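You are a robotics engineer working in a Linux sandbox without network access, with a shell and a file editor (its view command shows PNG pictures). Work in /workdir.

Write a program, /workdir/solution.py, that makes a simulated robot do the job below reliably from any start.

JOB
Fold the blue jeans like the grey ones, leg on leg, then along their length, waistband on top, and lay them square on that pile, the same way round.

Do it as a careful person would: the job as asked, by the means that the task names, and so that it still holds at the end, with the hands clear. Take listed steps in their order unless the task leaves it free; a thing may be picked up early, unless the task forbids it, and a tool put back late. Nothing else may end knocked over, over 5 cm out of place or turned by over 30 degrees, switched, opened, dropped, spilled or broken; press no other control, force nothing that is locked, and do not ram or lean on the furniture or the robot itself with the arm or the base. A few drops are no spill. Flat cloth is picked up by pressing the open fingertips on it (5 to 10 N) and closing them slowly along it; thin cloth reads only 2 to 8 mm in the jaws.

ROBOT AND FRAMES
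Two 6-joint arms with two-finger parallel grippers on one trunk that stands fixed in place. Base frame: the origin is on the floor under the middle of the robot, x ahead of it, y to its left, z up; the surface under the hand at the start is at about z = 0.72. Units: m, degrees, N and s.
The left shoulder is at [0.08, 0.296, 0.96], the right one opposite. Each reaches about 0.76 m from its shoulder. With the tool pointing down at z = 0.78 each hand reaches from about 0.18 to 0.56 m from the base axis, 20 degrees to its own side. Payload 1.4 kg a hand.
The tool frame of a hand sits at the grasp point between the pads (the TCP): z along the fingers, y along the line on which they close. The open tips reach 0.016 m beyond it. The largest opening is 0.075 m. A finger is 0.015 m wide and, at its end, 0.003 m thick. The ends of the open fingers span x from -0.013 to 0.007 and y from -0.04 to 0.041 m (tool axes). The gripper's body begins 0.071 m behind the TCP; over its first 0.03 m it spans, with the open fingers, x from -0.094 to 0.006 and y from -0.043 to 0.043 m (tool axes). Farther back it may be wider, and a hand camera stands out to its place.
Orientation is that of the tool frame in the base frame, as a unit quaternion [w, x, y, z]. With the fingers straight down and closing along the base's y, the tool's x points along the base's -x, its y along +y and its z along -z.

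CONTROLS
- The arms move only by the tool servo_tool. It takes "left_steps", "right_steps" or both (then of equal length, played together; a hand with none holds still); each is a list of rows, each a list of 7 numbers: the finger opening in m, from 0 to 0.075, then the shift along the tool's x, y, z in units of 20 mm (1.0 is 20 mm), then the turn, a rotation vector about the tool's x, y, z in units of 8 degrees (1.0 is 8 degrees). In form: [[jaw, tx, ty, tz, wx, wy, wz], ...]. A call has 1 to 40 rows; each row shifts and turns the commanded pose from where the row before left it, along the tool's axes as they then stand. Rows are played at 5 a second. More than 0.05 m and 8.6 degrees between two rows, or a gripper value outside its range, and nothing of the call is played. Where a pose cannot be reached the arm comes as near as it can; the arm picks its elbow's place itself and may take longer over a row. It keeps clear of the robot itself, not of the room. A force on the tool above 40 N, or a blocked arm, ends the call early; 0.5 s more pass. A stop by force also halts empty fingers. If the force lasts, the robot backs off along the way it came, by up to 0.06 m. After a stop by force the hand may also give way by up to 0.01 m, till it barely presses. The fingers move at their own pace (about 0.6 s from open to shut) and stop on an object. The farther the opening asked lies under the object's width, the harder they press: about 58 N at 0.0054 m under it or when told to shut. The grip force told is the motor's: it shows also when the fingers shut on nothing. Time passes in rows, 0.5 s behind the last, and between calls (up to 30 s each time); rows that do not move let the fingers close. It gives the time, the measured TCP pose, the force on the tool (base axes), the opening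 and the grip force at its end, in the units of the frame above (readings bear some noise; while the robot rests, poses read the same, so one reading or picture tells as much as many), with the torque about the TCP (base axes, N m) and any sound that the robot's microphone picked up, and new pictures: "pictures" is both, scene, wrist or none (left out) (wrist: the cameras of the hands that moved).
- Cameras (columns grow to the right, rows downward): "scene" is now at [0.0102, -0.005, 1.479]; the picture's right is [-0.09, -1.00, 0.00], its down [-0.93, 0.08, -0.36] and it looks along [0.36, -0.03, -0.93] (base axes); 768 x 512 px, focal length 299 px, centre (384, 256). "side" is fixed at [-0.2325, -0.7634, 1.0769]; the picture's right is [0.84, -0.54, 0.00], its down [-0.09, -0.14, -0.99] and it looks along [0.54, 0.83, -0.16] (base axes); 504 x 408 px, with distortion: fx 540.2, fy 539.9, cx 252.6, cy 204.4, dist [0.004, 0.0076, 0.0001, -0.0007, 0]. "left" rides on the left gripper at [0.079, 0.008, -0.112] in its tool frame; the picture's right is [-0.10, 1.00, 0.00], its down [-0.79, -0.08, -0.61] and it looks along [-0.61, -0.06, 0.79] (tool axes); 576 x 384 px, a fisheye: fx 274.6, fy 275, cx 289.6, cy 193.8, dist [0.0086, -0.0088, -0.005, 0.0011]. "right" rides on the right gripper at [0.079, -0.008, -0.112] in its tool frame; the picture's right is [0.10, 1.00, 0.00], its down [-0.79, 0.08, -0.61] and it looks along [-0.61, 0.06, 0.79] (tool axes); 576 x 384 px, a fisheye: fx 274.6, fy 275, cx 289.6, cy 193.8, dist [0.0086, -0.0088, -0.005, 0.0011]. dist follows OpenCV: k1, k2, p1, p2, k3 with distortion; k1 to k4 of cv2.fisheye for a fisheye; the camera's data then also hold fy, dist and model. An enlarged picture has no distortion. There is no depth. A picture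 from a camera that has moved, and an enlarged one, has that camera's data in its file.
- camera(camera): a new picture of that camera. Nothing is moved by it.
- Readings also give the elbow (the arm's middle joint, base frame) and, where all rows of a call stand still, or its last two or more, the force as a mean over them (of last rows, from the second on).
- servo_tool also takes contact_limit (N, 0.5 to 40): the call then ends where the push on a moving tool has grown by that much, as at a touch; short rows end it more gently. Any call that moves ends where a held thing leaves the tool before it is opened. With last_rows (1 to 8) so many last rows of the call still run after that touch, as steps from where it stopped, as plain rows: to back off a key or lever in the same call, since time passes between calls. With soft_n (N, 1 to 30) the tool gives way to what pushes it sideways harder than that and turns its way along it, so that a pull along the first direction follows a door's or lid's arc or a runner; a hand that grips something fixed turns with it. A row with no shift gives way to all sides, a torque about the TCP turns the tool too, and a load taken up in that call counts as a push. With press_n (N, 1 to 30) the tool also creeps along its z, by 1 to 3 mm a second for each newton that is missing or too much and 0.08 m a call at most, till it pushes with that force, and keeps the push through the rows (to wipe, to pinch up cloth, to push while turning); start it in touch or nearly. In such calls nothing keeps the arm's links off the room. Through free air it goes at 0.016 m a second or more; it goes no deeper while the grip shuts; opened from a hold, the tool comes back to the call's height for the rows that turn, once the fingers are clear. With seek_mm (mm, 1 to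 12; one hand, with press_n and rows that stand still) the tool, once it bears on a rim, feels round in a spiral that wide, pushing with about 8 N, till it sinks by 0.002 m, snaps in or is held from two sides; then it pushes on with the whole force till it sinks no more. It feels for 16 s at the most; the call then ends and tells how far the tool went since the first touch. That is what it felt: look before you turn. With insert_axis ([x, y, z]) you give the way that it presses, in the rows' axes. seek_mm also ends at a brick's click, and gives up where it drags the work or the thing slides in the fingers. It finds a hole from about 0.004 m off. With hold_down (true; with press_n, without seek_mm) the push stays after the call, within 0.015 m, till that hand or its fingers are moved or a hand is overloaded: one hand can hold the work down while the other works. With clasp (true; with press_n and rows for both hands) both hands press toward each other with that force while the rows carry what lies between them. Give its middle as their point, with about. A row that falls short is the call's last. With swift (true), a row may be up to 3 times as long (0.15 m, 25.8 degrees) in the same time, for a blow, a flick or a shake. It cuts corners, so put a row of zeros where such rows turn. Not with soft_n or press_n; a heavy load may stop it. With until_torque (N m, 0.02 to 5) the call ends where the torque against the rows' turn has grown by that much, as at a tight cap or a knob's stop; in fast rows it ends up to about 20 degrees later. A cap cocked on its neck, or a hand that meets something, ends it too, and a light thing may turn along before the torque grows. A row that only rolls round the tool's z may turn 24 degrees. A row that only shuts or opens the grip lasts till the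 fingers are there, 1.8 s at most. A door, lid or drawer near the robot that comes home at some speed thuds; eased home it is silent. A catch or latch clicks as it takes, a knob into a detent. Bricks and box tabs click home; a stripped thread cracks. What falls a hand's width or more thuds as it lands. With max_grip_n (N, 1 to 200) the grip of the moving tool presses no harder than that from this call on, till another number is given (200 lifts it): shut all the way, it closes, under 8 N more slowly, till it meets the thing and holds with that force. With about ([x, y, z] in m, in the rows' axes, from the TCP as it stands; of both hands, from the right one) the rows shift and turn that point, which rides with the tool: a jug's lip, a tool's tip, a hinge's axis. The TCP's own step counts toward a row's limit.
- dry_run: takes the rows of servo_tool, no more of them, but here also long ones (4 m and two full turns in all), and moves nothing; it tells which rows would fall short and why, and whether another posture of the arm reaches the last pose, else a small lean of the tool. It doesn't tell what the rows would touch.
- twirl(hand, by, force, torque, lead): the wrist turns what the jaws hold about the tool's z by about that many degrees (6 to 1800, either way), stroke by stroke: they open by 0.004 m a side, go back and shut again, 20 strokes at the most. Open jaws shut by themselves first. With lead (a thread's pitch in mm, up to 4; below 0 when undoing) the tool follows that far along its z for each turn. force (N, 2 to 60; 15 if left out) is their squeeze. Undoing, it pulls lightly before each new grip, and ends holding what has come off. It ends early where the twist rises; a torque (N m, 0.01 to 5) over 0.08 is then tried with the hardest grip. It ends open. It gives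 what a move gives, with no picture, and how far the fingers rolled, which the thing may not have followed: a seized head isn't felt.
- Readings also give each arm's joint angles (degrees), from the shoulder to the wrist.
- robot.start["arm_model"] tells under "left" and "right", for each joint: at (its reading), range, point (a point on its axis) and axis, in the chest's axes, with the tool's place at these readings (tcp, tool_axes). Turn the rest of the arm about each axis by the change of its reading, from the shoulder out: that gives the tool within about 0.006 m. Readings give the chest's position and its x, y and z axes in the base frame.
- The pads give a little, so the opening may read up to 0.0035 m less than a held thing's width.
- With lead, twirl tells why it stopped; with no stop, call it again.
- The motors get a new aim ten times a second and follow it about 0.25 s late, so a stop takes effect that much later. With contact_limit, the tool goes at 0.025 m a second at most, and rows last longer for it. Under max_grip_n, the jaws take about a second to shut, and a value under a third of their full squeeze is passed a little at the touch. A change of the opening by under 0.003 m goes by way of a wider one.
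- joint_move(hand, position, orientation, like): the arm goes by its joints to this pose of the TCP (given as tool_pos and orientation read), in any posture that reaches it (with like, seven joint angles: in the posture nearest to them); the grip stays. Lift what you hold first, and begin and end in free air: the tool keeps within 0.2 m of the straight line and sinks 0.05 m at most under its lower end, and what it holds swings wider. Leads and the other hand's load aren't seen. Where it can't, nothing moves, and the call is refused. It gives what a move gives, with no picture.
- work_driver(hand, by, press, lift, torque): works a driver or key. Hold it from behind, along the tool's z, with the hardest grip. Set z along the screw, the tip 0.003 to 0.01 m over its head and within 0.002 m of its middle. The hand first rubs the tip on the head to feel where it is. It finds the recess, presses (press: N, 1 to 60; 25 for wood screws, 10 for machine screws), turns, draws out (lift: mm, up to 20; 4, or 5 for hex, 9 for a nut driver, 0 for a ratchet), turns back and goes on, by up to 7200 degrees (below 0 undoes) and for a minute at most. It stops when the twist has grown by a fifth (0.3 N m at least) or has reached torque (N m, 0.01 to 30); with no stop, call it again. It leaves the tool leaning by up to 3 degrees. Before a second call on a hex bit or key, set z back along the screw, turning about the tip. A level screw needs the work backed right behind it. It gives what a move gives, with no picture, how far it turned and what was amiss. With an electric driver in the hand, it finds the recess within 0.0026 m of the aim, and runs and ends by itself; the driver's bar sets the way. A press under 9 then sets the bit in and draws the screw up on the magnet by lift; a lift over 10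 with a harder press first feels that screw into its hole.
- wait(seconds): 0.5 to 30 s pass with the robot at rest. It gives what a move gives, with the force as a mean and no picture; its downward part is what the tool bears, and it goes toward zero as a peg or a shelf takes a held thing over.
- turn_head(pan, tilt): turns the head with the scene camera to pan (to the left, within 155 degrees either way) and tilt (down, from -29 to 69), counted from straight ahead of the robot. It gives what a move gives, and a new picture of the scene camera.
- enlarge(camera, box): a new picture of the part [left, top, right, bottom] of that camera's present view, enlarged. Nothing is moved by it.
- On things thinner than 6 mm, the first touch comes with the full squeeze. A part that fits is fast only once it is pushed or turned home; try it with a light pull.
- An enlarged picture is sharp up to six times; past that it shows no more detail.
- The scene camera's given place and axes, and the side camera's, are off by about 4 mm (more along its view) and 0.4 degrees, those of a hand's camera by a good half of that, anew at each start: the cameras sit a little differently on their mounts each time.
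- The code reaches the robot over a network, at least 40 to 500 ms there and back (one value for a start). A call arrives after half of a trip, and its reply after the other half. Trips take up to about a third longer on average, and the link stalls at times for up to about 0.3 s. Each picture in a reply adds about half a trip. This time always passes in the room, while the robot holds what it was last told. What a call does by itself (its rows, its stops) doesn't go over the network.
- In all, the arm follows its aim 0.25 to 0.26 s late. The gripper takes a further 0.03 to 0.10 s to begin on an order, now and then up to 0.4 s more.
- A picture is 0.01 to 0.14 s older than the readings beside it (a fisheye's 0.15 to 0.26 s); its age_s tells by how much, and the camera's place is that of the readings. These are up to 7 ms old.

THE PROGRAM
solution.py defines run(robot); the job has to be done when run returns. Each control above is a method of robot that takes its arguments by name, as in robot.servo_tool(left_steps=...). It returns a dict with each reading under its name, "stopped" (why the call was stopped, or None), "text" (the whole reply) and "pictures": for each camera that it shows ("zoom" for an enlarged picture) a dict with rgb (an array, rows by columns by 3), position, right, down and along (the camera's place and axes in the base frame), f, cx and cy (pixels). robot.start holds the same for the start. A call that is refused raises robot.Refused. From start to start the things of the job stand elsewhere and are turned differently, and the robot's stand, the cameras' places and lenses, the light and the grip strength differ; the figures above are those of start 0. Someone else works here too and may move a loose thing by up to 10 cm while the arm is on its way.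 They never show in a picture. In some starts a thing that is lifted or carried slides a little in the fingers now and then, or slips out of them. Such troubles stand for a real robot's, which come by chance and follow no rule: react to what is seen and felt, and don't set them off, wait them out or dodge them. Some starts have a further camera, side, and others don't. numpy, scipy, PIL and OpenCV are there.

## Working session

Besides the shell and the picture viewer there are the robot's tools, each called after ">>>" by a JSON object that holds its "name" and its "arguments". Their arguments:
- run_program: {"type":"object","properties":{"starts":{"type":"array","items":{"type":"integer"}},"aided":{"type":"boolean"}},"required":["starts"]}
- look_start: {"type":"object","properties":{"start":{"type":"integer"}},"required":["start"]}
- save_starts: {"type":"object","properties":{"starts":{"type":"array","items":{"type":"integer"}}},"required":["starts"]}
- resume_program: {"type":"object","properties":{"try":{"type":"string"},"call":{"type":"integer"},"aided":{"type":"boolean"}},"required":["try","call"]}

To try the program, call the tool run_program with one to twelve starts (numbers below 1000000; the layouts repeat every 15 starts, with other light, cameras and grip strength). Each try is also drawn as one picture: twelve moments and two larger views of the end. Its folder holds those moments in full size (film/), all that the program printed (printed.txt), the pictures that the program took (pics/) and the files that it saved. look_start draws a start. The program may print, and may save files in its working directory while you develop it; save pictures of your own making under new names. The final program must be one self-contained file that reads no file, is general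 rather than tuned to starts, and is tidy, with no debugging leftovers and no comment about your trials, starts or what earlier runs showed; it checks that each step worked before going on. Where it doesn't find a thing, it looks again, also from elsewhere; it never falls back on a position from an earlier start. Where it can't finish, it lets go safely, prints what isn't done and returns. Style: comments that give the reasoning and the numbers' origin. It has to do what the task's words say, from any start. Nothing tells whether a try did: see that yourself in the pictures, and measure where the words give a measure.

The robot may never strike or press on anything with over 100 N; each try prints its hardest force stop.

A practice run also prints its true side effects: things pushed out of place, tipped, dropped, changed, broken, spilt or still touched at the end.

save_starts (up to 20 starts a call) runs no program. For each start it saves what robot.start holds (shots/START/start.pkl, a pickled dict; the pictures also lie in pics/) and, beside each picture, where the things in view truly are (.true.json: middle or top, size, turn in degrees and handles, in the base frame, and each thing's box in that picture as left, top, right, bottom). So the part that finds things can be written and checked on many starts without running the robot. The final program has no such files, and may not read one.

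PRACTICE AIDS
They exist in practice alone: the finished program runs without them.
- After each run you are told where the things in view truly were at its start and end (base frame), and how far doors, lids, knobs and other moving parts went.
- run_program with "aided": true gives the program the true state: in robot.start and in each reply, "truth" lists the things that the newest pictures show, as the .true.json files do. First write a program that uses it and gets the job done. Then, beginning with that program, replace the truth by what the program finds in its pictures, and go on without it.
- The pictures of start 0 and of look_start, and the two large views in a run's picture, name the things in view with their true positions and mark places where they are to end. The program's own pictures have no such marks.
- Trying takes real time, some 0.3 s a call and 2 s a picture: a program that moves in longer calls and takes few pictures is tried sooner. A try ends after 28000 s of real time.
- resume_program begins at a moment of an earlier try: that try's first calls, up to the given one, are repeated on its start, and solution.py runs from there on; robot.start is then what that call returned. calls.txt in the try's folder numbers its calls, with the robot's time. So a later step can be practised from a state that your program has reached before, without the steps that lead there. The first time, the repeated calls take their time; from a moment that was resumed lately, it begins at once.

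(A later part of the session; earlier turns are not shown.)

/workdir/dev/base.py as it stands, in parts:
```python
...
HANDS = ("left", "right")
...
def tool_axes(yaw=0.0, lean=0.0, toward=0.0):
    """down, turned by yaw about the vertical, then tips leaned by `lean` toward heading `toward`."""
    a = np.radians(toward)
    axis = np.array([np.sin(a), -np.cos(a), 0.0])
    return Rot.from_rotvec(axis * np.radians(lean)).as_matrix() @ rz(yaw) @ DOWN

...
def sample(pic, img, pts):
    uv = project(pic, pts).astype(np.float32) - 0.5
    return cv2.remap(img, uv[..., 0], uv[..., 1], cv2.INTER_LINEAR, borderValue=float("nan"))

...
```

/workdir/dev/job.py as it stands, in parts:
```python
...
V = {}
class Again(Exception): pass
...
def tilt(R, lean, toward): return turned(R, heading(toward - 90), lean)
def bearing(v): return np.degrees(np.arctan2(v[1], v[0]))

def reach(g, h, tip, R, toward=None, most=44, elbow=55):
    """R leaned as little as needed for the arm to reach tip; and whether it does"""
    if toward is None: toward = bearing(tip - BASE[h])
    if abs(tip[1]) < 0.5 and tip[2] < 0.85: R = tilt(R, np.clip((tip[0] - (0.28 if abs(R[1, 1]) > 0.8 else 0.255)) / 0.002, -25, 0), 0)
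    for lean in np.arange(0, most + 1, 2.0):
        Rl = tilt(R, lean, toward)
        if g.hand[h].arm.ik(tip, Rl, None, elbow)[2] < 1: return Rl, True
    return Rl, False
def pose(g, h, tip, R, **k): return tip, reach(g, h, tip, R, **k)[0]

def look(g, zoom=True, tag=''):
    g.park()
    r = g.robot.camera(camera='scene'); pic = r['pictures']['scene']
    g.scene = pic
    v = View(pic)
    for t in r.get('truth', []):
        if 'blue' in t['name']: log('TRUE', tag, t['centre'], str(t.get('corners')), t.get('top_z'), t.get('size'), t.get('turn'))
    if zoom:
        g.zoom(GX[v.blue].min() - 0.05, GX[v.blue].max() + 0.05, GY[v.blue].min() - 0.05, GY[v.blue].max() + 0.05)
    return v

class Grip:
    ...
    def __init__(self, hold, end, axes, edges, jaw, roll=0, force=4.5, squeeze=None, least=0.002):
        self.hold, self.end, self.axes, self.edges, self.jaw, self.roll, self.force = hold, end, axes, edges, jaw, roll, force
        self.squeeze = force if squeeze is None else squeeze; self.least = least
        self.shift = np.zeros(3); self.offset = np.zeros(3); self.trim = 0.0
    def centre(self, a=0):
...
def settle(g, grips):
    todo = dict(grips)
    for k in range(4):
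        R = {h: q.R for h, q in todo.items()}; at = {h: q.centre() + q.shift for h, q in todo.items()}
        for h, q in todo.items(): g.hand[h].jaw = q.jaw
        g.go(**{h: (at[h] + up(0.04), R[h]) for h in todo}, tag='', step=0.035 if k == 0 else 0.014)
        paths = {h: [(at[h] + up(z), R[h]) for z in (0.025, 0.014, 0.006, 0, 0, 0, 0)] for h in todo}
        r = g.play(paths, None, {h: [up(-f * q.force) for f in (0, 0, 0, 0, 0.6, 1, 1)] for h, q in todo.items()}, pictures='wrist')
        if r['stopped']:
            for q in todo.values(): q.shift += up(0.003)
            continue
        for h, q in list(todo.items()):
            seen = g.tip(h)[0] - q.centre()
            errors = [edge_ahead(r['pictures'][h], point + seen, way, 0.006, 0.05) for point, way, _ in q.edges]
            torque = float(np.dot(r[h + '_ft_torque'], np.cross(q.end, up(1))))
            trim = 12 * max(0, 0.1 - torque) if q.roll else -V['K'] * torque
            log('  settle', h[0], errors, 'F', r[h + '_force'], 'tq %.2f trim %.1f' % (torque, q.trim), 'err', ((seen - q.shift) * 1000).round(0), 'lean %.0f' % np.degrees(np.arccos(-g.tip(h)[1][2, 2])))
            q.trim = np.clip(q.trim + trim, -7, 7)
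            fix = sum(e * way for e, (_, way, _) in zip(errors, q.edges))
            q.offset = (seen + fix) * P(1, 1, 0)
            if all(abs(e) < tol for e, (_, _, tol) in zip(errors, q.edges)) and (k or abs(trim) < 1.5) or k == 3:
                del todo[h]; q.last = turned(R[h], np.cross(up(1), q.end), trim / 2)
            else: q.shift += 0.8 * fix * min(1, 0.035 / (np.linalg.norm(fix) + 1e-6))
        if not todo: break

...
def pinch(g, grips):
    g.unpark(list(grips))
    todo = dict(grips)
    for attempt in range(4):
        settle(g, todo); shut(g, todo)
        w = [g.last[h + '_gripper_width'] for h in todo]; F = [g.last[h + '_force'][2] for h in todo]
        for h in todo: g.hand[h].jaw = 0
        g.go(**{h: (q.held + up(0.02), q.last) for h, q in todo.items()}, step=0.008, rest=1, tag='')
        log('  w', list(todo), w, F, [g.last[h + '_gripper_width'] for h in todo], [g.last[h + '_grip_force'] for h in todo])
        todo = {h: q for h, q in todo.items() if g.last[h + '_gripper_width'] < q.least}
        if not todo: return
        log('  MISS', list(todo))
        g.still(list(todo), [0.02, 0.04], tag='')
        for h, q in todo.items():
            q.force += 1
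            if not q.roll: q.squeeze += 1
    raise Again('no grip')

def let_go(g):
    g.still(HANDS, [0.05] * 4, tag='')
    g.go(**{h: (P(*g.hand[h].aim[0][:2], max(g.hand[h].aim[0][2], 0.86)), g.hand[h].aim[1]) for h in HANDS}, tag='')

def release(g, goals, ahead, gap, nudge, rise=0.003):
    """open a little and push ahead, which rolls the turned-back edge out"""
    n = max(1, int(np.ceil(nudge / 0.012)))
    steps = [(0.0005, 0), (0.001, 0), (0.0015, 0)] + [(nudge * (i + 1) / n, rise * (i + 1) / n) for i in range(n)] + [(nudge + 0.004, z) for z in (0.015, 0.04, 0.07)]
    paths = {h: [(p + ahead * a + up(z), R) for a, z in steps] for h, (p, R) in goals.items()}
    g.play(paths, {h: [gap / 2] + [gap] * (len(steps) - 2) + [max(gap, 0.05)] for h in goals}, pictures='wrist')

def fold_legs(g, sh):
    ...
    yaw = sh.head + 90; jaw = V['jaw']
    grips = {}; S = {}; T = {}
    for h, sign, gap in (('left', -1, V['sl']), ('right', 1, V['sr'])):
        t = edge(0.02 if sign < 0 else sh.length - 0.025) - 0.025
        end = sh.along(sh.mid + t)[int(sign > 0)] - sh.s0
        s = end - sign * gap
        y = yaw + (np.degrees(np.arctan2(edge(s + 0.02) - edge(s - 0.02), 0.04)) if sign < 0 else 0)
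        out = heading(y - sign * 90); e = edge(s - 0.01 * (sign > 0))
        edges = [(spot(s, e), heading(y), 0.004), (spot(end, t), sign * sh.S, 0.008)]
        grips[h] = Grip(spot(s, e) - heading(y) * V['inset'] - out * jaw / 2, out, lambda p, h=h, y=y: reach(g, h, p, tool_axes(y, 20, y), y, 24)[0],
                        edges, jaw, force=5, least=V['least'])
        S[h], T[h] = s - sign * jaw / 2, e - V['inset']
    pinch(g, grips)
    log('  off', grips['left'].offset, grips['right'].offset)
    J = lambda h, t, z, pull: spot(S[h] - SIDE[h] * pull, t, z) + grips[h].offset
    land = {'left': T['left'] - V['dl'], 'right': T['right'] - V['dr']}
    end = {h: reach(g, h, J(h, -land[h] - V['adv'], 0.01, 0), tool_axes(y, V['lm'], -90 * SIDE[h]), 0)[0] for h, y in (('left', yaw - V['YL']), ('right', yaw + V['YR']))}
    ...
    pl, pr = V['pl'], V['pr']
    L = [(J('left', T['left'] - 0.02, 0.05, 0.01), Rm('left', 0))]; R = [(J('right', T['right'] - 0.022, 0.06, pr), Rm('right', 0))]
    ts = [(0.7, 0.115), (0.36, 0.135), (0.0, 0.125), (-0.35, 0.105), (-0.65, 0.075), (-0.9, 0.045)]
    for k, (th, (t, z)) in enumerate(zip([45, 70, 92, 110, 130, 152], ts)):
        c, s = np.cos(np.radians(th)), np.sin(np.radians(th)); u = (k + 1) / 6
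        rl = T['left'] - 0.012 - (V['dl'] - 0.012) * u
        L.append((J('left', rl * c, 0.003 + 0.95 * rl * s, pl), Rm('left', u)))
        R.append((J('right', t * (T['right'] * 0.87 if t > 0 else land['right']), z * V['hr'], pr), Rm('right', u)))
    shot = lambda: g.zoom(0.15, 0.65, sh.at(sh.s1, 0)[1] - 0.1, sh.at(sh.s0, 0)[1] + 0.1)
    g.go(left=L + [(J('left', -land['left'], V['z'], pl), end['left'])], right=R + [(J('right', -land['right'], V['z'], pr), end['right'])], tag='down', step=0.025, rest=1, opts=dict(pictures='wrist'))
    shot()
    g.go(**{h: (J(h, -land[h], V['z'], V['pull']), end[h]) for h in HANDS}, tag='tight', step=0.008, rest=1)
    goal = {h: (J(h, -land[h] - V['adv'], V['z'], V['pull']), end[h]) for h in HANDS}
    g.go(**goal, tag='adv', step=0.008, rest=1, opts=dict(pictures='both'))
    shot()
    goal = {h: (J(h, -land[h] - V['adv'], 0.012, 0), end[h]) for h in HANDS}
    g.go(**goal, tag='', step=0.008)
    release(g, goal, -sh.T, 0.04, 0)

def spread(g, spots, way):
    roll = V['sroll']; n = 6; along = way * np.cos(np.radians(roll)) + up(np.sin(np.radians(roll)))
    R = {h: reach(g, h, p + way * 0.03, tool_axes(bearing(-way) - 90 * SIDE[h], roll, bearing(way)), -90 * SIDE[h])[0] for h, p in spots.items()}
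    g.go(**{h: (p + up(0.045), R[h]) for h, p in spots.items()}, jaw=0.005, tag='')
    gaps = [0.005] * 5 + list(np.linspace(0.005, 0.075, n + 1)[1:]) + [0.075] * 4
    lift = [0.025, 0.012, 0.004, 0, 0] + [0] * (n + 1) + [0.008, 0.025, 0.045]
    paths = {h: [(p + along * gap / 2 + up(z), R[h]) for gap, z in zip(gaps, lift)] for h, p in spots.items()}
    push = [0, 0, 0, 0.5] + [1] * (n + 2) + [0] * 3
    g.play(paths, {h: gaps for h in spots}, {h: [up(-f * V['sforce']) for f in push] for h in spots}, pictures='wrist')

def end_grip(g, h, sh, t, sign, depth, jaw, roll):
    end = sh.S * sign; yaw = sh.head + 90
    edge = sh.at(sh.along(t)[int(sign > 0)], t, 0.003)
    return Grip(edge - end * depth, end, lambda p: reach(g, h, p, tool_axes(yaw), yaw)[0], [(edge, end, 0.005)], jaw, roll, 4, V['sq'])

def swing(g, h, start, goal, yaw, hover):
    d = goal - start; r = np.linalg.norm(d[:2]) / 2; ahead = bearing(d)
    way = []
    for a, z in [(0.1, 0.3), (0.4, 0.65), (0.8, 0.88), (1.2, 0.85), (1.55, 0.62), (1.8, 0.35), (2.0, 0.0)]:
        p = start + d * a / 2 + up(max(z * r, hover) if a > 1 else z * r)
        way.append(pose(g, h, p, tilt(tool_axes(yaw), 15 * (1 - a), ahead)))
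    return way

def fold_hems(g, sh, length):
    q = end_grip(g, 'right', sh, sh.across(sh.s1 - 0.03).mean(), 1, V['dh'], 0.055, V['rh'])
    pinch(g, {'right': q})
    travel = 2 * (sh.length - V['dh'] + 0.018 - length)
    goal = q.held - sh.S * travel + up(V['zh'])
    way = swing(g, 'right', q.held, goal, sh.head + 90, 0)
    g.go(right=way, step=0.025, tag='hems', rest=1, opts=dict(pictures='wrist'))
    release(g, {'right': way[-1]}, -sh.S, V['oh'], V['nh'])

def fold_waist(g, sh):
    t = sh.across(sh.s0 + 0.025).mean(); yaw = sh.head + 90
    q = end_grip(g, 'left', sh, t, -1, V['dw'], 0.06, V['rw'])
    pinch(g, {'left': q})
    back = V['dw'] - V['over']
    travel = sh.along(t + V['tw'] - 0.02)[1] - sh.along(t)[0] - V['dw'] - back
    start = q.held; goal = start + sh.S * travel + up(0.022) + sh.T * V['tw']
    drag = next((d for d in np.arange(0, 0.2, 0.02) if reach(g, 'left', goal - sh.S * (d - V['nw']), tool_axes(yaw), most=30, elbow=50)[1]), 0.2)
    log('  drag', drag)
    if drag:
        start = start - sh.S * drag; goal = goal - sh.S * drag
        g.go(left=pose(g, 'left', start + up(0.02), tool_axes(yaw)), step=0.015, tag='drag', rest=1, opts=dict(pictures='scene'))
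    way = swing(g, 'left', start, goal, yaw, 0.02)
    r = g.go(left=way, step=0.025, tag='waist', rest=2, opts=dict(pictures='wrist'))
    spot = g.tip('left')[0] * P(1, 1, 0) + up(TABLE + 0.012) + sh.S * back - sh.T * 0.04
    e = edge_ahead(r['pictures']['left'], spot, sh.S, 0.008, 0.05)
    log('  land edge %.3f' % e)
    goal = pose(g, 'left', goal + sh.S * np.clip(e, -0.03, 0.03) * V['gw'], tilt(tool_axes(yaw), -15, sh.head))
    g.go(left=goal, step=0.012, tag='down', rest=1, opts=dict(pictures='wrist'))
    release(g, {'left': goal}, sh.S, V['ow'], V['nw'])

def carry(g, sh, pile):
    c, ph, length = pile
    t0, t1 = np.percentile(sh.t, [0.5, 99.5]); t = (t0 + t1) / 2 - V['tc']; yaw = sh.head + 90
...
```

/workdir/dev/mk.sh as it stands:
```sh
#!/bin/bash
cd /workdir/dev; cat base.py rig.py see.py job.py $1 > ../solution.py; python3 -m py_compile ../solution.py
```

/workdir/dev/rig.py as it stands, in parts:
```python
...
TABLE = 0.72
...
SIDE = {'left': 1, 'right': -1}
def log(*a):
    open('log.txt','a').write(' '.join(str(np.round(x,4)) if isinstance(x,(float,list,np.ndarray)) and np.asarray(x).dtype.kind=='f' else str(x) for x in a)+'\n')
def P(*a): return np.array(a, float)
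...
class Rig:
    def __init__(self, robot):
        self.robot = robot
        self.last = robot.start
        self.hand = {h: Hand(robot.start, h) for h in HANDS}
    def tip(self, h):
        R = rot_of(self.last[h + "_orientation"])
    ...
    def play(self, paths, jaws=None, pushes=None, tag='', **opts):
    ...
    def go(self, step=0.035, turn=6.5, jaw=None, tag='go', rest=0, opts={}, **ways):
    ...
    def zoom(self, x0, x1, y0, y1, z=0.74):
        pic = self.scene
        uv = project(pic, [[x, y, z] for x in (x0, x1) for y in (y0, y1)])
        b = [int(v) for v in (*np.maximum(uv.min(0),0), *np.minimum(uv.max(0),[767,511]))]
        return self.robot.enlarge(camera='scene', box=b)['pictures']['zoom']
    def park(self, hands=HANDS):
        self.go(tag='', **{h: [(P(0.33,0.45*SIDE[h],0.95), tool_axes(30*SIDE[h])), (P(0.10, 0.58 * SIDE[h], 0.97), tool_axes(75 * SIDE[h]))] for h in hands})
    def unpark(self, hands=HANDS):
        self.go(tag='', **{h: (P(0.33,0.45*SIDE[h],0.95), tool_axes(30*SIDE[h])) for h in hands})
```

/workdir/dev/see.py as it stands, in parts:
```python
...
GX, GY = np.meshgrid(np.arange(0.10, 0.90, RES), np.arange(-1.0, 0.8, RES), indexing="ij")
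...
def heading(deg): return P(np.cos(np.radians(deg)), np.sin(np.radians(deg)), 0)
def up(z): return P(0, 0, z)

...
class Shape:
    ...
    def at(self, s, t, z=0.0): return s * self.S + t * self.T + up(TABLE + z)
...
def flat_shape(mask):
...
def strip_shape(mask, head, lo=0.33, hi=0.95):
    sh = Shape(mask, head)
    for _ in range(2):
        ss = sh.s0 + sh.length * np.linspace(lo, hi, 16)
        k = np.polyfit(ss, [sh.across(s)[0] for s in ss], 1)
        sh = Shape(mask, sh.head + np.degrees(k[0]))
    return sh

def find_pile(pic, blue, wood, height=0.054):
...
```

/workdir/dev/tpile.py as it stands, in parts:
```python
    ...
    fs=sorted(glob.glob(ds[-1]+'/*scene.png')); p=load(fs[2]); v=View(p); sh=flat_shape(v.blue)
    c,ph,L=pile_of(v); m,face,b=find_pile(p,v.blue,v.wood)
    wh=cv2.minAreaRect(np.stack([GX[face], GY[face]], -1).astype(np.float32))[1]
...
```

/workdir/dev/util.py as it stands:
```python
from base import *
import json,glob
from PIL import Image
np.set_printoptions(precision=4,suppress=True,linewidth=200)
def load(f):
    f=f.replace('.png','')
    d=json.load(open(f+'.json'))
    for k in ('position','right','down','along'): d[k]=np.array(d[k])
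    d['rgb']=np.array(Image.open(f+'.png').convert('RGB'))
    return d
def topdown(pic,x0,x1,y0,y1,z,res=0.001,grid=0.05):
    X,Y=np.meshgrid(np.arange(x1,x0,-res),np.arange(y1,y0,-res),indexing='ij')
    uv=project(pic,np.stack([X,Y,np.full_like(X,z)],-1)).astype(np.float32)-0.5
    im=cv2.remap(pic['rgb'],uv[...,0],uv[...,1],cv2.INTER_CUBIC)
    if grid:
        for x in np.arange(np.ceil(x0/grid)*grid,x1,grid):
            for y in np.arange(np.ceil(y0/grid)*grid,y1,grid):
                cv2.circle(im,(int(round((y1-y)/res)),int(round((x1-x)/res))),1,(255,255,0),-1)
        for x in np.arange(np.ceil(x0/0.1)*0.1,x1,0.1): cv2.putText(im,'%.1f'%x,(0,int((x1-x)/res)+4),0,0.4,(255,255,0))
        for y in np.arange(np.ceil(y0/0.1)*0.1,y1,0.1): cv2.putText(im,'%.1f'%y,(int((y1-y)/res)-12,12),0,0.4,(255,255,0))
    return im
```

View /workdir/pics/m.png

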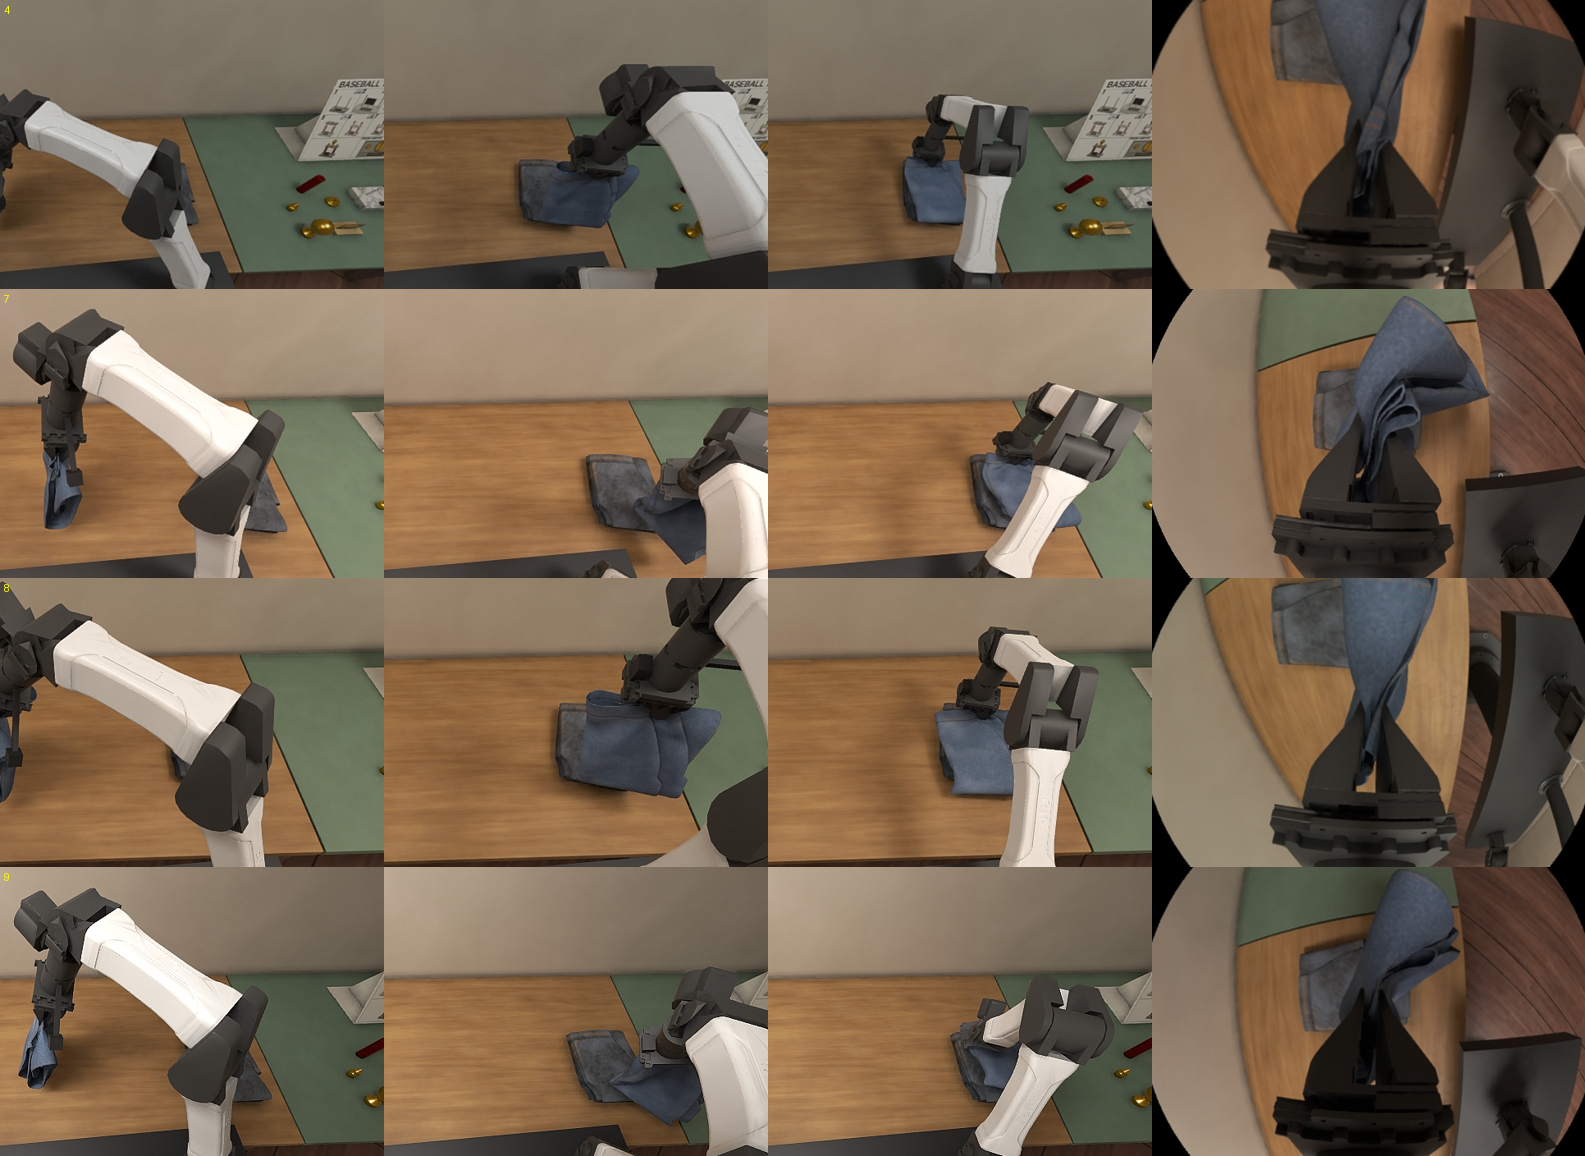

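```bash
cd /workdir/dev; cp job.py job_026.py; python3 - <<'E'
s=open('job.py').read()
a=s.index('def spread(')
s=s[:a]+'''def flap_of(zoom, sh):
    """for each hand's part of the leg: where to start the stroke, or nothing"""
    ss = sh.s0 + np.arange(0.20, 0.62, 0.001); tt = np.arange(0.0, 0.12, 0.001)
    near, far = (np.polyval(np.polyfit(ss[::20], e, 1), ss) for e in np.transpose([sh.across(s) for s in ss[::20]]))
    pts = ss[:, None, None] * sh.S + (near[:, None] + tt)[..., None] * sh.T + up(TABLE + 0.008)
    light = sample(zoom, np.log(zoom['rgb'][..., 2].astype(np.float32) + 5), pts)
    light = np.nan_to_num(light, nan=np.nanmedian(light))
    dark = cv2.GaussianBlur(light, (0, 0), sigmaX=4, sigmaY=6) - cv2.GaussianBlur(light, (0, 0), sigmaX=1, sigmaY=6)
    dark[(tt < 0.022) | (tt > (far - near)[:, None] - 0.05)] = 0
    spots = {}
    for h, k in (('left', 70), ('right', 340)):
        part = dark[k - 60:k + 60]
        strength, inside = np.median(part.max(1)), np.median(tt[part.argmax(1)])
        log('  flap', h, strength, inside)
        if strength > 0.06: spots[h] = sh.at(ss[k], min(near[k] + 2 * inside + V['fm'], far[k] - 0.02), 0.005)
    return spots

'''+s[a:]
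s=s.replace("    g.go(**{h: (p + up(0.045), R[h]) for h, p in spots.items()}, jaw=0.005, tag='')","    g.unpark(list(spots))\n    g.go(**{h: (p + up(0.045), R[h]) for h, p in spots.items()}, jaw=0.005, tag='')")
a=s.index('def swing(')
s=s[:a]+'''def swing(g, h, start, goal, yaw, hover):
    d = goal - start; r = np.linalg.norm(d[:2]) / 2; ahead = bearing(d)
    way = []
    for a, z in [(0.1, 0.3), (0.4, 0.65), (0.8, 0.88), (1.2, 0.85), (1.55, 0.62), (1.8, 0.35), (2.0, 0.0)]:
        p = start + d * a / 2 + up(max(z * r, hover) if a > 1 else z * r)
        way.append(pose(g, h, p, tilt(tool_axes(yaw), 15 * (1 - a), ahead), toward=ahead if a > 1 and V['ts'] else None, most=50))
    return way

def fold_hems(g, sh, shorten):
    q = end_grip(g, 'right', sh, sh.across(sh.s1 - 0.03).mean(), 1, V['dh'], 0.055, V['rh'], 0.003)
    pinch(g, {'right': q})
    goal = q.held - sh.S * 2 * (shorten - V['dh'] + 0.018) + up(V['zh'])
    way = swing(g, 'right', q.held, goal, sh.head + 90, 0)
    g.go(right=way, step=0.025, tag='hems', rest=1)
    release(g, {'right': way[-1]}, -sh.S, V['oh'], V['nh'])

def legs_shape(mask, head):
    sh = Shape(mask, head)
    for _ in range(2):
        ss = sh.s1 - np.linspace(0.03, 0.28, 16)
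        sh = Shape(mask, sh.head + np.degrees(np.polyfit(ss, [sh.across(s)[0] for s in ss], 1)[0]))
    return sh

def fold_length(g, sh, pile):
    length = 2 * pile.length + 0.005
    t = sh.across(sh.s0 + 0.025).mean(); yaw = sh.head + 90
    back = V['back']
    hem = sh.at(sh.s1, sh.across(sh.s1 - 0.03).mean())
    beside = (pile.points - hem) @ sh.T
    gap = ((pile.points - hem) @ sh.S)[(beside > -0.03) & (beside < 0.075)].min(initial=1)
    landing = sh.at(sh.s0 + length - back + V['nw'], t + V['tw'], 0.025)
    pull = next((d for d in np.arange(0, 0.2, 0.01) if gap + d > 0.07 and reach(g, 'left', landing - sh.S * d, tool_axes(yaw), sh.head if V['ts'] else None, 32, 50)[1]), 0.2)
    log('  gap %.3f pull %.2f' % (gap, pull))
    q = end_grip(g, 'left', sh, t, -1, V['dw'], V['jw'], V['rw'], 0.004)
    pinch(g, {'left': q})
    start = q.held
    if pull:
        start = start - sh.S * (pull + 0.01)
        g.go(left=(start + up(0.02), q.last), step=0.015, tag='pull', rest=1)
    waist = sh.at(sh.s0 - pull, t)
    for attempt in range(4):
        legs = legs_shape(look(g, hands=['right'], tag='legs').blue, sh.head) if pull or attempt else sh
        extra = legs.s1 - waist @ legs.S - length
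        log('  extra %.3f head %.1f' % (extra, legs.head))
        if extra < 0.07: break
        if attempt == 3: raise Again('hems')
        fold_hems(g, legs, sh.length - length)
    S, T = legs.S, legs.T; yaw = legs.head + 90
    near = np.median([legs.across(s)[0] for s in legs.s1 - np.linspace(0.03, 0.28, 9)])
    end = legs.along(near + 0.09)[1]
    side = (waist + q.offset) @ T
    log('  side from near %.3f' % (side - near), 'end', legs.at(end, near + 0.09), 'offset', q.offset)
    goal = legs.at(end - back, side + V['tw'], 0.025)
    way = swing(g, 'left', start, goal, yaw, 0.02)
    goal = pose(g, 'left', goal, tilt(tool_axes(yaw), -15, legs.head), toward=legs.head if V['ts'] else None, most=50)
    g.go(left=way + [goal], step=0.025, tag='waist', rest=2, opts=dict(pictures='both'))
    release(g, {'left': goal}, S, V['ow'], V['nw'])

def carry(g, sh, pile):
    near, far = np.median([sh.across(s) for s in sh.s0 + sh.length * np.linspace(0.15, 0.6, 9)], axis=0)
    middle = (near + far) / 2; t = middle - V['tc']; yaw = sh.head + 90
    depth = V['dc']
    log('  near far', near, far, 'end', sh.across(sh.s1 - 0.03), 't', t)
    q = end_grip(g, 'right', sh, t, 1, depth, 0.075, V['rc'], 0.007)
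    pinch(g, {'right': q})
    p0 = q.held; size = sh.along(t)[1] - sh.s0; hang = size - depth
    way = [pose(g, 'right', p0 - sh.S * a * hang + up(z), tool_axes(yaw), toward=yaw + 90, elbow=45) for a, z in [(0.05, 0.04), (0.2, 0.55 * hang), (0.3, hang), (0.15, hang + 0.085)]]
    g.go(right=way, step=0.022, tag='lift', opts=dict(pictures='both'))
    D = heading(pile.head); top = 0.054; comb = V['comb']
    final = pile.centre + D * (size / 2 - depth + V['fo']) - heading(pile.head + 90) * V['tc'] + up(TABLE + top)
    steps = [(1.0, 1.15), (0.98, 0.97 - comb * 2), (0.7, 0.85), (0.42, 0.62), (0.18, 0.33), (0, 0)]
    way = [pose(g, 'right', final - D * a * (hang + comb) + up(z * hang + 0.012), tool_axes(pile.head + 90), toward=pile.head, elbow=42) for a, z in steps]
    g.go(right=way[0], step=0.022, turn=5, tag='over', rest=5, opts=dict(pictures='both'))
    g.go(right=way[1:], step=0.02, tag='laid', rest=1, opts=dict(pictures='both'))
    p, R = way[-1]
    g.play({'right': [(p + D * a + up(z), R) for a, z in [(0.005, 0), (0.012, 0), (0.02, 0), (0.028, 0.002), (0.032, 0.01), (0.034, 0.035), (0.034, 0.07), (0.034, 0.10)]]}, {'right': [0.015, 0.03, 0.045, 0.06, 0.075, 0.075, 0.075, 0.075]})

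class Pile:
    def __init__(self, v):
        m, face, b = find_pile(v.pic, v.blue, v.wood)
        self.points = np.stack([GX[face], GY[face], 0 * GX[face]], -1)
        c, wh, a = cv2.minAreaRect(self.points[:, :2].astype(np.float32))
        self.centre, self.length = P(*c, 0), max(wh) + 0.022
        head = (a + 90 * (wh[0] < wh[1]) + 90) % 180 - 90
        d = np.stack([GX, GY, 0 * GX], -1) - self.centre
        along, across = d @ heading(head), d @ heading(head + 90)
        ends = [np.percentile(b[(np.abs(sign * along - (max(wh) / 2 - 0.022)) < 0.016) & (np.abs(across) < 0.04)], 25) for sign in (1, -1)]
        self.ends = ends
        self.head = head if ends[0] < ends[1] else head - 180
'''
s=s.replace('''def end_grip(g, h, sh, t, sign, depth, jaw, roll):''','''def end_grip(g, h, sh, t, sign, depth, jaw, roll, least):''').replace("jaw, roll, 4, V['sq'])","jaw, roll, 4, V['sq'], least)")
s=s.replace("def look(g, zoom=True, tag=''):\n    g.park()","def look(g, zoom=True, tag='', hands=HANDS):\n    g.park(hands)")
s=s.replace("        g.zoom(GX[v.blue].min() - 0.05","        v.zoom = g.zoom(GX[v.blue].min() - 0.05")
s=s.replace("        if 'blue' in t['name']: log('TRUE', tag, t['centre'], str(t.get('corners')), t.get('top_z'), t.get('size'), t.get('turn'))","        if 'blue' in t['name']: log('TRUE', tag, t['centre'], str(t.get('corners')), t.get('top_z'))\n        elif 'grey' in t['name'] and tag in ('flat', 'end'): log('GREY', tag, str({k: x for k, x in t.items() if k != 'box'}))")
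# retries: no walking outward, a little further in
s=s.replace("            log('  settle', h[0], errors,","            raw = list(errors)\n            if q.tries and not q.roll: errors[0] = min(errors[0], 0)\n            log('  settle', h[0], raw,")
s=s.replace("self.offset = np.zeros(3); self.trim = 0.0","self.offset = np.zeros(3); self.trim = 0.0; self.tries = 0")
s=s.replace("            q.force += 1\n            if not q.roll: q.squeeze += 1","            q.force += 1; q.tries += 1\n            if not q.roll: q.squeeze += 1; q.hold = q.hold - 0.003 * q.edges[0][1]\n            if attempt >= 1: q.least = min(q.least, max(0.002, 0.7 * q.least))")
s=s.replace("edges = [(spot(s, e), heading(y), 0.004)","edges = [(spot(s, e, V['ez'] if sign < 0 else 0.003), heading(y), 0.004)")
a=s.index("    shot = lambda"); b=s.index("    goal = {h: (J(h, -land[h] - V['adv'], 0.012")
t=s[a:b]; t='\n'.join(l for l in t.split('\n') if 'shot' not in l).replace(", opts=dict(pictures='wrist')","").replace(", opts=dict(pictures='both')","")
s=s[:a]+t+s[b:]
s=s.replace("max(gap, 0.05)] for h in goals}, pictures='wrist')","max(gap, 0.05)] for h in goals})")
open('job.py','w').write(s)
r=open('rig.py').read()
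a=r.index('    def park(')
r=r[:a]+'''    def park(self, hands=HANDS):
        hands = [h for h in hands if h not in self.parked]
        if hands: self.go(tag='', **{h: [(P(0.33,0.45*SIDE[h],0.95), tool_axes(30*SIDE[h])), (P(0.10, 0.58 * SIDE[h], 0.97), tool_axes(75 * SIDE[h]))] for h in hands})
        self.parked |= set(hands)
    def unpark(self, hands=HANDS):
        hands = [h for h in hands if h in self.parked]
        if hands: self.go(tag='', **{h: (P(0.33,0.45*SIDE[h],0.95), tool_axes(30*SIDE[h])) for h in hands})
        self.parked -= set(hands)
'''
r=r.replace("        self.last = robot.start\n","        self.last = robot.start\n        self.parked = set()\n")
open('rig.py','w').write(r)
E
cat > exp21.py <<'E'
KEY={299.4:0,389.9:1,339.0:3,286.1:4,315.2:5,391.1:6,321.4:7,393.7:8,315.8:9,352.1:10,369.4:11,383.8:12,311.7:13,368.5:14}
def run(robot):
    import warnings; warnings.simplefilter('ignore')
    g=Rig(robot)
    k=KEY.get(round(robot.start['pictures']['scene']['f'],1),2)
    V.update(K=12,sl=0.08,sr=0.036,jaw=0.05,inset=0.010,ez=0.006,least=0.0028,dl=0.06,dr=0.05,adv=0.018,z=0.02,YL=45,YR=45,lm=20,pl=0.005,pr=-0.04,pull=0.013,hr=0.85,
             fm=0.018,sroll=12,sforce=3,dh=0.035,zh=0.012,oh=0.03,nh=0.03,rh=12,sq=2.5,
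             dw=0.05,jw=0.07,rw=13,back=0.028,tw=-0.015,ts=1,ow=0.04,nw=0.02,tc=0.008,dc=0.058,rc=20,comb=0.0,fo=0.015)
    V.update({0:dict(comb=0.05),1:dict(ts=0),3:dict(comb=0.05),5:dict(comb=0.05,rw=18),7:dict(comb=0.03),9:dict(comb=0.05,ts=0),10:dict(tw=0),11:dict(comb=0.03),13:dict(tc=0)}.get(k,{}))
    robot.turn_head(pan=-5,tilt=60)
    v=look(g,False,'flat'); sh=flat_shape(v.blue); pile=Pile(v); log('pile',pile.centre,pile.head,pile.length,pile.ends)
    try:
        log('legs'); fold_legs(g,sh)
        for i in range(3):
            v=look(g,tag='legs'); sh=strip_shape(v.blue,sh.head)
            log('strip',round(sh.length,3),round(sh.area,4),round(sh.head,1),[np.ptp(sh.across(sh.s0+s)) for s in (0.03,0.1,0.2,0.3,0.45,0.68)])
            spots=flap_of(v.zoom,sh)
            if not spots or i==2: break
            spread(g,spots,-sh.T)
        fold_length(g,sh,pile)
        v=look(g,tag='waist'); sh=strip_shape(v.blue,sh.head,0.15,0.85)
        log('carry',round(sh.length,3),round(sh.area,4),round(np.ptp(sh.t),3),round(sh.head,1)); carry(g,sh,pile)
    except Again as e: log('GAVE UP',e); let_go(g)
    look(g,tag='end')
E
./mk.sh exp21.py; rm -f log.txt; python3 fake.py 0 2 11; grep -v 'settle\|^  w ' log.txt | cut -c1-170; sed -i 's/c,ph,L=pile_of(v)/pl=Pile(v); c,ph,L=pl.centre,pl.head,pl.length; print(np.round(pl.ends,2),end=" ")/' tpile.py; python3 tpile.py
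```

```text
start 0 time 146 calls 57
start 2 time 143 calls 59
start 11 time 152 calls 62
pile [ 0.3598 -0.5061  0.    ] 1.3019 0.2656 [-0.2163 -0.0676]
legs
  off [-0.0231 -0.0001 -0.    ] [-0.0237 -0.0001 -0.    ]
down   t=21.5 L [0.308 0.281 0.732] err [-7. -0. -8.] [-1.  1. -1.] F [ 0.1  0.2 -0.3] w 0.005 
down   t=21.5 R [ 0.225 -0.225  0.734] err [-9.  2. -6.] [ 0.  2. -1.] F [-0.6  0.4 -0.6] w 0.005 
tight  t=23.8 L [0.309 0.289 0.736] err [-6. -0. -4.] [-1.  2. -1.] F [ 0.1  0.2 -0.3] w 0.005 
tight  t=23.8 R [ 0.221 -0.283  0.739] err [-11.  -3.  -1.] [-0.  2.  1.] F [-0.6  0.4 -0.6] w 0.005 
adv    t=25.3 L [0.301 0.291 0.743] err [3. 1. 3.] [-0. -2. -1.] F [ 0.1  0.2 -0.3] w 0.005 
adv    t=25.3 R [ 0.216 -0.283  0.74 ] err [ 2. -4. -0.] [-0. -2.  1.] F [-0.6  0.4 -0.6] w 0.005 
strip 0.713 0.2139 -93.7 [0.2765 0.3367 0.3924 0.3946 0.3852 0.4066]
  flap left 0.010961056 0.042
  flap right 0.016574621 0.107
  gap 0.082 pull 0.00
  extra 0.177 head -93.7
   !! ik miss right [0.4414 0.3772 0.8679] 0.0136 [60. 76. 42. -9. 99. 72.]
   !! ik miss right [0.4425 0.3932 0.8673] 0.0244 [ 60.  76.  42. -10.  99.  74.]
   !! ik miss right [0.4435 0.4092 0.8667] 0.0333 [ 60.  78.  42. -15.  98.  79.]
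   !! ik miss right [0.4448 0.4278 0.8551] 0.0517 [ 62.  79.  42. -15. 104.  75.]
   !! ik miss right [0.446  0.4465 0.8435] 0.0684 [ 64.  81.  42. -21. 110.  77.]
   !! ik miss right [0.4472 0.4651 0.8319] 0.0873 [ 64.  80.  42. -17. 109.  72.]
   !! ik miss right [0.4481 0.4784 0.818 ] 0.101 [ 65.  82.  42. -21. 110.  72.]
   !! ik miss right [0.4489 0.4918 0.8041] 0.1149 [ 64.  83.  42. -19. 103.  77.]
   !! ik miss right [0.4498 0.5051 0.7902] 0.1295 [ 64.  83.  42. -19. 103.  77.]
   !! ik miss right [0.4505 0.5157 0.7719] 0.1428 [ 65.  84.  42. -19. 104.  77.]
   !! ik miss right [0.4512 0.5264 0.7536] 0.1564 [ 65.  85.  42. -19. 104.  77.]
   !! ik miss right [0.4519 0.5371 0.7353] 0.1703 [ 65.  86.  42. -19. 104.  77.]
hems   t=65.1 R [0.378 0.386 0.769] err [ -74. -151.   34.] [ 28. -26. -24.] F [-0.6  0.4 -0.6] w 0.005 
   !! ik miss right [0.4526 0.547  0.7363] 0.1791 [ 65.  86.  42. -19. 104.  77.]
   !! ik miss right [0.4532 0.557  0.7373] 0.188 [ 65.  86.  42. -19. 104.  77.]
   !! ik miss right [0.4539 0.567  0.7383] 0.1968 [ 66.  86.  42. -19. 104.  78.]
  extra 0.181 head -95.6
hems   t=97.0 R [0.412 0.368 0.768] err [ -62. -118.   33.] [ 26. -31. -24.] F [-0.6  0.4 -0.6] w 0.005 
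  extra 0.181 head -95.6
hems   t=128.0 R [0.412 0.368 0.768] err [ -62. -118.   33.] [ 26. -31. -24.] F [-0.6  0.4 -0.6] w 0.005 
  extra 0.181 head -95.6
GAVE UP hems
pile [ 0.3993 -0.689   0.    ] -5.9061 0.2637 [-0.1016  0.0684]
legs
  off [-0.0261  0.0068 -0.    ] [-0.0254  0.0121 -0.    ]
down   t=22.5 L [0.334 0.115 0.73 ] err [ -9.   1. -10.] [0. 1. 1.] F [-0.1 -1.  -0.1] w 0.005 
down   t=22.5 R [ 0.257 -0.394  0.732] err [-8.  0. -8.] [0. 1. 1.] F [-0.1 -0.5  0.3] w 0.005 
tight  t=24.8 L [0.342 0.123 0.74 ] err [-1.  2. -0.] [-1. -1. -1.] F [-0.1 -1.  -0.1] w 0.005 
tight  t=24.8 R [ 0.259 -0.449  0.738] err [-4. -2. -2.] [1. 1. 1.] F [-0.1 -0.5  0.3] w 0.005 
adv    t=26.3 L [0.326 0.119 0.744] err [ 1. -4.  4.] [-1. -1.  1.] F [-0.1 -1.  -0.1] w 0.005 
adv    t=26.3 R [ 0.245 -0.451  0.742] err [ 0. -5.  2.] [-1. -1.  1.] F [-0.1 -0.5  0.3] w 0.005 
strip 0.718 0.2162 -93.4 [0.2785 0.3386 0.3929 0.396  0.3883 0.4062]
  flap left 0.015468121 0.044
  flap right 0.017012596 0.075
  gap 0.086 pull 0.19
pull   t=50.2 L [0.472 0.355 0.738] err [-5.  3. -5.] [-0.  1. -1.] F [-0.1 -1.  -0.1] w 0.005 
  extra 0.378 head -95.1
   !! ik miss right [0.5002 0.3004 0.7929] 0.0112 [50. 79. 42.  0. 89. 71.]
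   !! ik miss right [0.5022 0.3227 0.7545] 0.0223 [53. 84. 42. -8. 96. 70.]
   !! ik miss right [0.5032 0.3339 0.7353] 0.0298 [ 54.  87.  42. -14.  98.  70.]
hems   t=68.6 R [0.484 0.31  0.739] err [-19. -24.   3.] [ 20. -30. -23.] F [-0.1 -0.5  0.3] w 0.005 
   !! ik miss right [0.5041 0.3438 0.7363] 0.0369 [ 55.  87.  42. -15. 100.  70.]
   !! ik miss right [0.505  0.3538 0.7373] 0.0447 [ 56.  90.  42. -25. 106.  71.]
   !! ik miss right [0.5058 0.3638 0.7383] 0.0518 [ 56.  87.  42. -17. 103.  69.]
  extra 0.378 head -95.1
hems   t=97.4 R [0.484 0.31  0.739] err [-19. -24.   3.] [ 20. -30. -23.] F [-0.1 -0.5  0.3] w 0.005 
  extra 0.378 head -95.1
hems   t=126.2 R [0.484 0.31  0.739] err [-19. -24.   3.] [ 20. -30. -23.] F [-0.1 -0.5  0.3] w 0.005 
  extra 0.378 head -95.1
GAVE UP hems
pile [ 0.474 -0.454  0.   ] -21.8014 0.2634 [-0.064   0.1161]
legs
  off [-0.0288 -0.0017 -0.    ] [-0.0297 -0.0002 -0.    ]
down   t=22.1 L [0.378 0.3   0.73 ] err [ -7.  -0. -10.] [-1.  1. -1.] F [-0.4 -0.1 -0.6] w 0.005 
down   t=22.1 R [ 0.294 -0.213  0.732] err [-9.  2. -8.] [ 0.  2. -1.] F [-0.2 -0.1  0. ] w 0.005 
tight  t=24.4 L [0.381 0.309 0.736] err [-4.  0. -4.] [-1.  1. -1.] F [-0.4 -0.1 -0.6] w 0.005 
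tight  t=24.4 R [ 0.292 -0.267  0.741] err [-9.  0.  1.] [1. 1. 1.] F [-0.2 -0.1  0. ] w 0.005 
adv    t=25.9 L [0.37  0.311 0.744] err [4. 1. 4.] [-0. -2. -1.] F [-0.4 -0.1 -0.6] w 0.005 
adv    t=25.9 R [ 0.285 -0.265  0.743] err [3. 1. 3.] [ 1. -2.  0.] F [-0.2 -0.1  0. ] w 0.005 
strip 0.719 0.2175 -93.6 [0.2807 0.3409 0.3946 0.3996 0.3904 0.4068]
  flap left 0.009110451 0.043
  flap right 0.011350632 0.076
  gap 0.027 pull 0.07
pull   t=47.8 L [0.528 0.433 0.743] err [ 8.  7. -1.] [ 2. -4. -0.] F [-0.4 -0.1 -0.6] w 0.005 
  extra 0.260 head -95.2
   !! ik miss right [0.5301 0.3225 0.8777] 0.0139 [ 49.  78.  42. -21.  86.  59.]
   !! ik miss right [0.5316 0.3394 0.877 ] 0.0238 [ 51.  82.  42. -32.  92.  64.]
   !! ik miss right [0.5332 0.3563 0.8763] 0.0376 [ 52.  82.  42. -32.  92.  67.]
   !! ik miss right [0.5348 0.3733 0.8757] 0.0517 [ 52.  82.  42. -32.  92.  70.]
   !! ik miss right [0.5363 0.3902 0.875 ] 0.066 [ 53.  83.  42. -32.  92.  73.]
   !! ik miss right [0.5381 0.4099 0.8627] 0.0843 [ 54.  83.  42. -33.  94.  71.]
   !! ik miss right [0.5399 0.4297 0.8503] 0.1037 [ 55.  84.  42. -33.  94.  69.]
   !! ik miss right [0.5418 0.4494 0.838 ] 0.1209 [ 56.  85.  42. -34.  98.  74.]
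   !! ik miss right [0.543  0.4635 0.8232] 0.1355 [ 57.  86.  42. -34.  99.  73.]
   !! ik miss right [0.5443 0.4777 0.8084] 0.1503 [ 57.  87.  42. -34. 100.  73.]
   !! ik miss right [0.5456 0.4918 0.7936] 0.1654 [ 58.  88.  42. -34. 100.  74.]
   !! ik miss right [0.5467 0.503  0.7742] 0.179 [ 58.  89.  42. -34. 100.  74.]
   !! ik miss right [0.5477 0.5143 0.7547] 0.193 [ 58.  90.  42. -34. 101.  74.]
   !! ik miss right [0.5487 0.5256 0.7353] 0.2073 [ 59.  91.  42. -34. 101.  74.]
hems   t=68.0 R [0.445 0.356 0.781] err [-104. -169.   45.] [ 38. -33. -26.] F [-0.2 -0.1  0. ] w 0.005 
   !! ik miss right [0.5497 0.5356 0.7363] 0.2158 [ 59.  91.  42. -34. 101.  74.]
   !! ik miss right [0.5506 0.5455 0.7373] 0.2244 [ 59.  90.  42. -34. 101.  75.]
   !! ik miss right [0.5515 0.5555 0.7383] 0.2329 [ 60.  90.  42. -34. 101.  75.]
  extra 0.260 head -95.2
hems   t=100.5 R [0.445 0.356 0.781] err [-104. -169.   45.] [ 38. -33. -26.] F [-0.2 -0.1  0. ] w 0.005 
  extra 0.260 head -95.2
hems   t=133.0 R [0.445 0.356 0.781] err [-104. -169.   45.] [ 38. -33. -26.] F [-0.2 -0.1  0. ] w 0.005 
  extra 0.260 head -95.2
GAVE UP hems
[-0.21 -0.04] 0 pile err [ 1. -0.] -2.0 [0.186 0.242] jeans err [-2. -3.] -93.2 0.712
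[-0.16  0.01] 1 pile err [-8. -4.] 0.0 [0.184 0.254] jeans err [-4. -2.] -93.3 0.719
[-0.11  0.07] 2 pile err [ 1. -3.] 0.1 [0.18  0.242] jeans err [-5. -2.] -93.0 0.718
[-0.18  0.01] 3 pile err [5. 4.] 2.0 [0.182 0.246] jeans err [5. 4.] -93.3 0.72
[-0.14  0.04] 4 pile err [13.  5.] -0.5 [0.187 0.24 ] jeans err [3. 3.] -92.7 0.71
[-0.24 -0.07] 5 pile err [ 1. 12.] -0.1 [0.187 0.237] jeans err [-8.  7.] -93.0 0.707
[-0.2  -0.02] 6 pile err [ 8. 10.] 0.0 [0.179 0.241] jeans err [4. 4.] -93.1 0.711
[-0.24 -0.06] 7 pile err [ 8. -2.] -0.3 [0.184 0.241] jeans err [ 2. -2.] -93.2 0.713
[-0.24 -0.07] 8 pile err [-2.  6.] -0.9 [0.189 0.237] jeans err [-9.  3.] -93.0 0.707
[-0.2  -0.03] 9 pile err [ 9. 10.] -1.6 [0.181 0.239] jeans err [6. 7.] -93.3 0.714
[-0.19 -0.01] 10 pile err [12. -1.] -2.0 [0.189 0.242] jeans err [7. 4.] -93.4 0.719
[-0.06  0.12] 11 pile err [ 8. 10.] -1.5 [0.192 0.241] jeans err [ 5. 13.] -93.3 0.718
[-0.23 -0.07] 13 pile err [5. 7.] 0.5 [0.181 0.246] jeans err [2. 5.] -93.1 0.713
[-0.23 -0.05] 14 pile err [14.  4.] -0.0 [0.183 0.244] jeans err [10.  6.] -93.1 0.722
```

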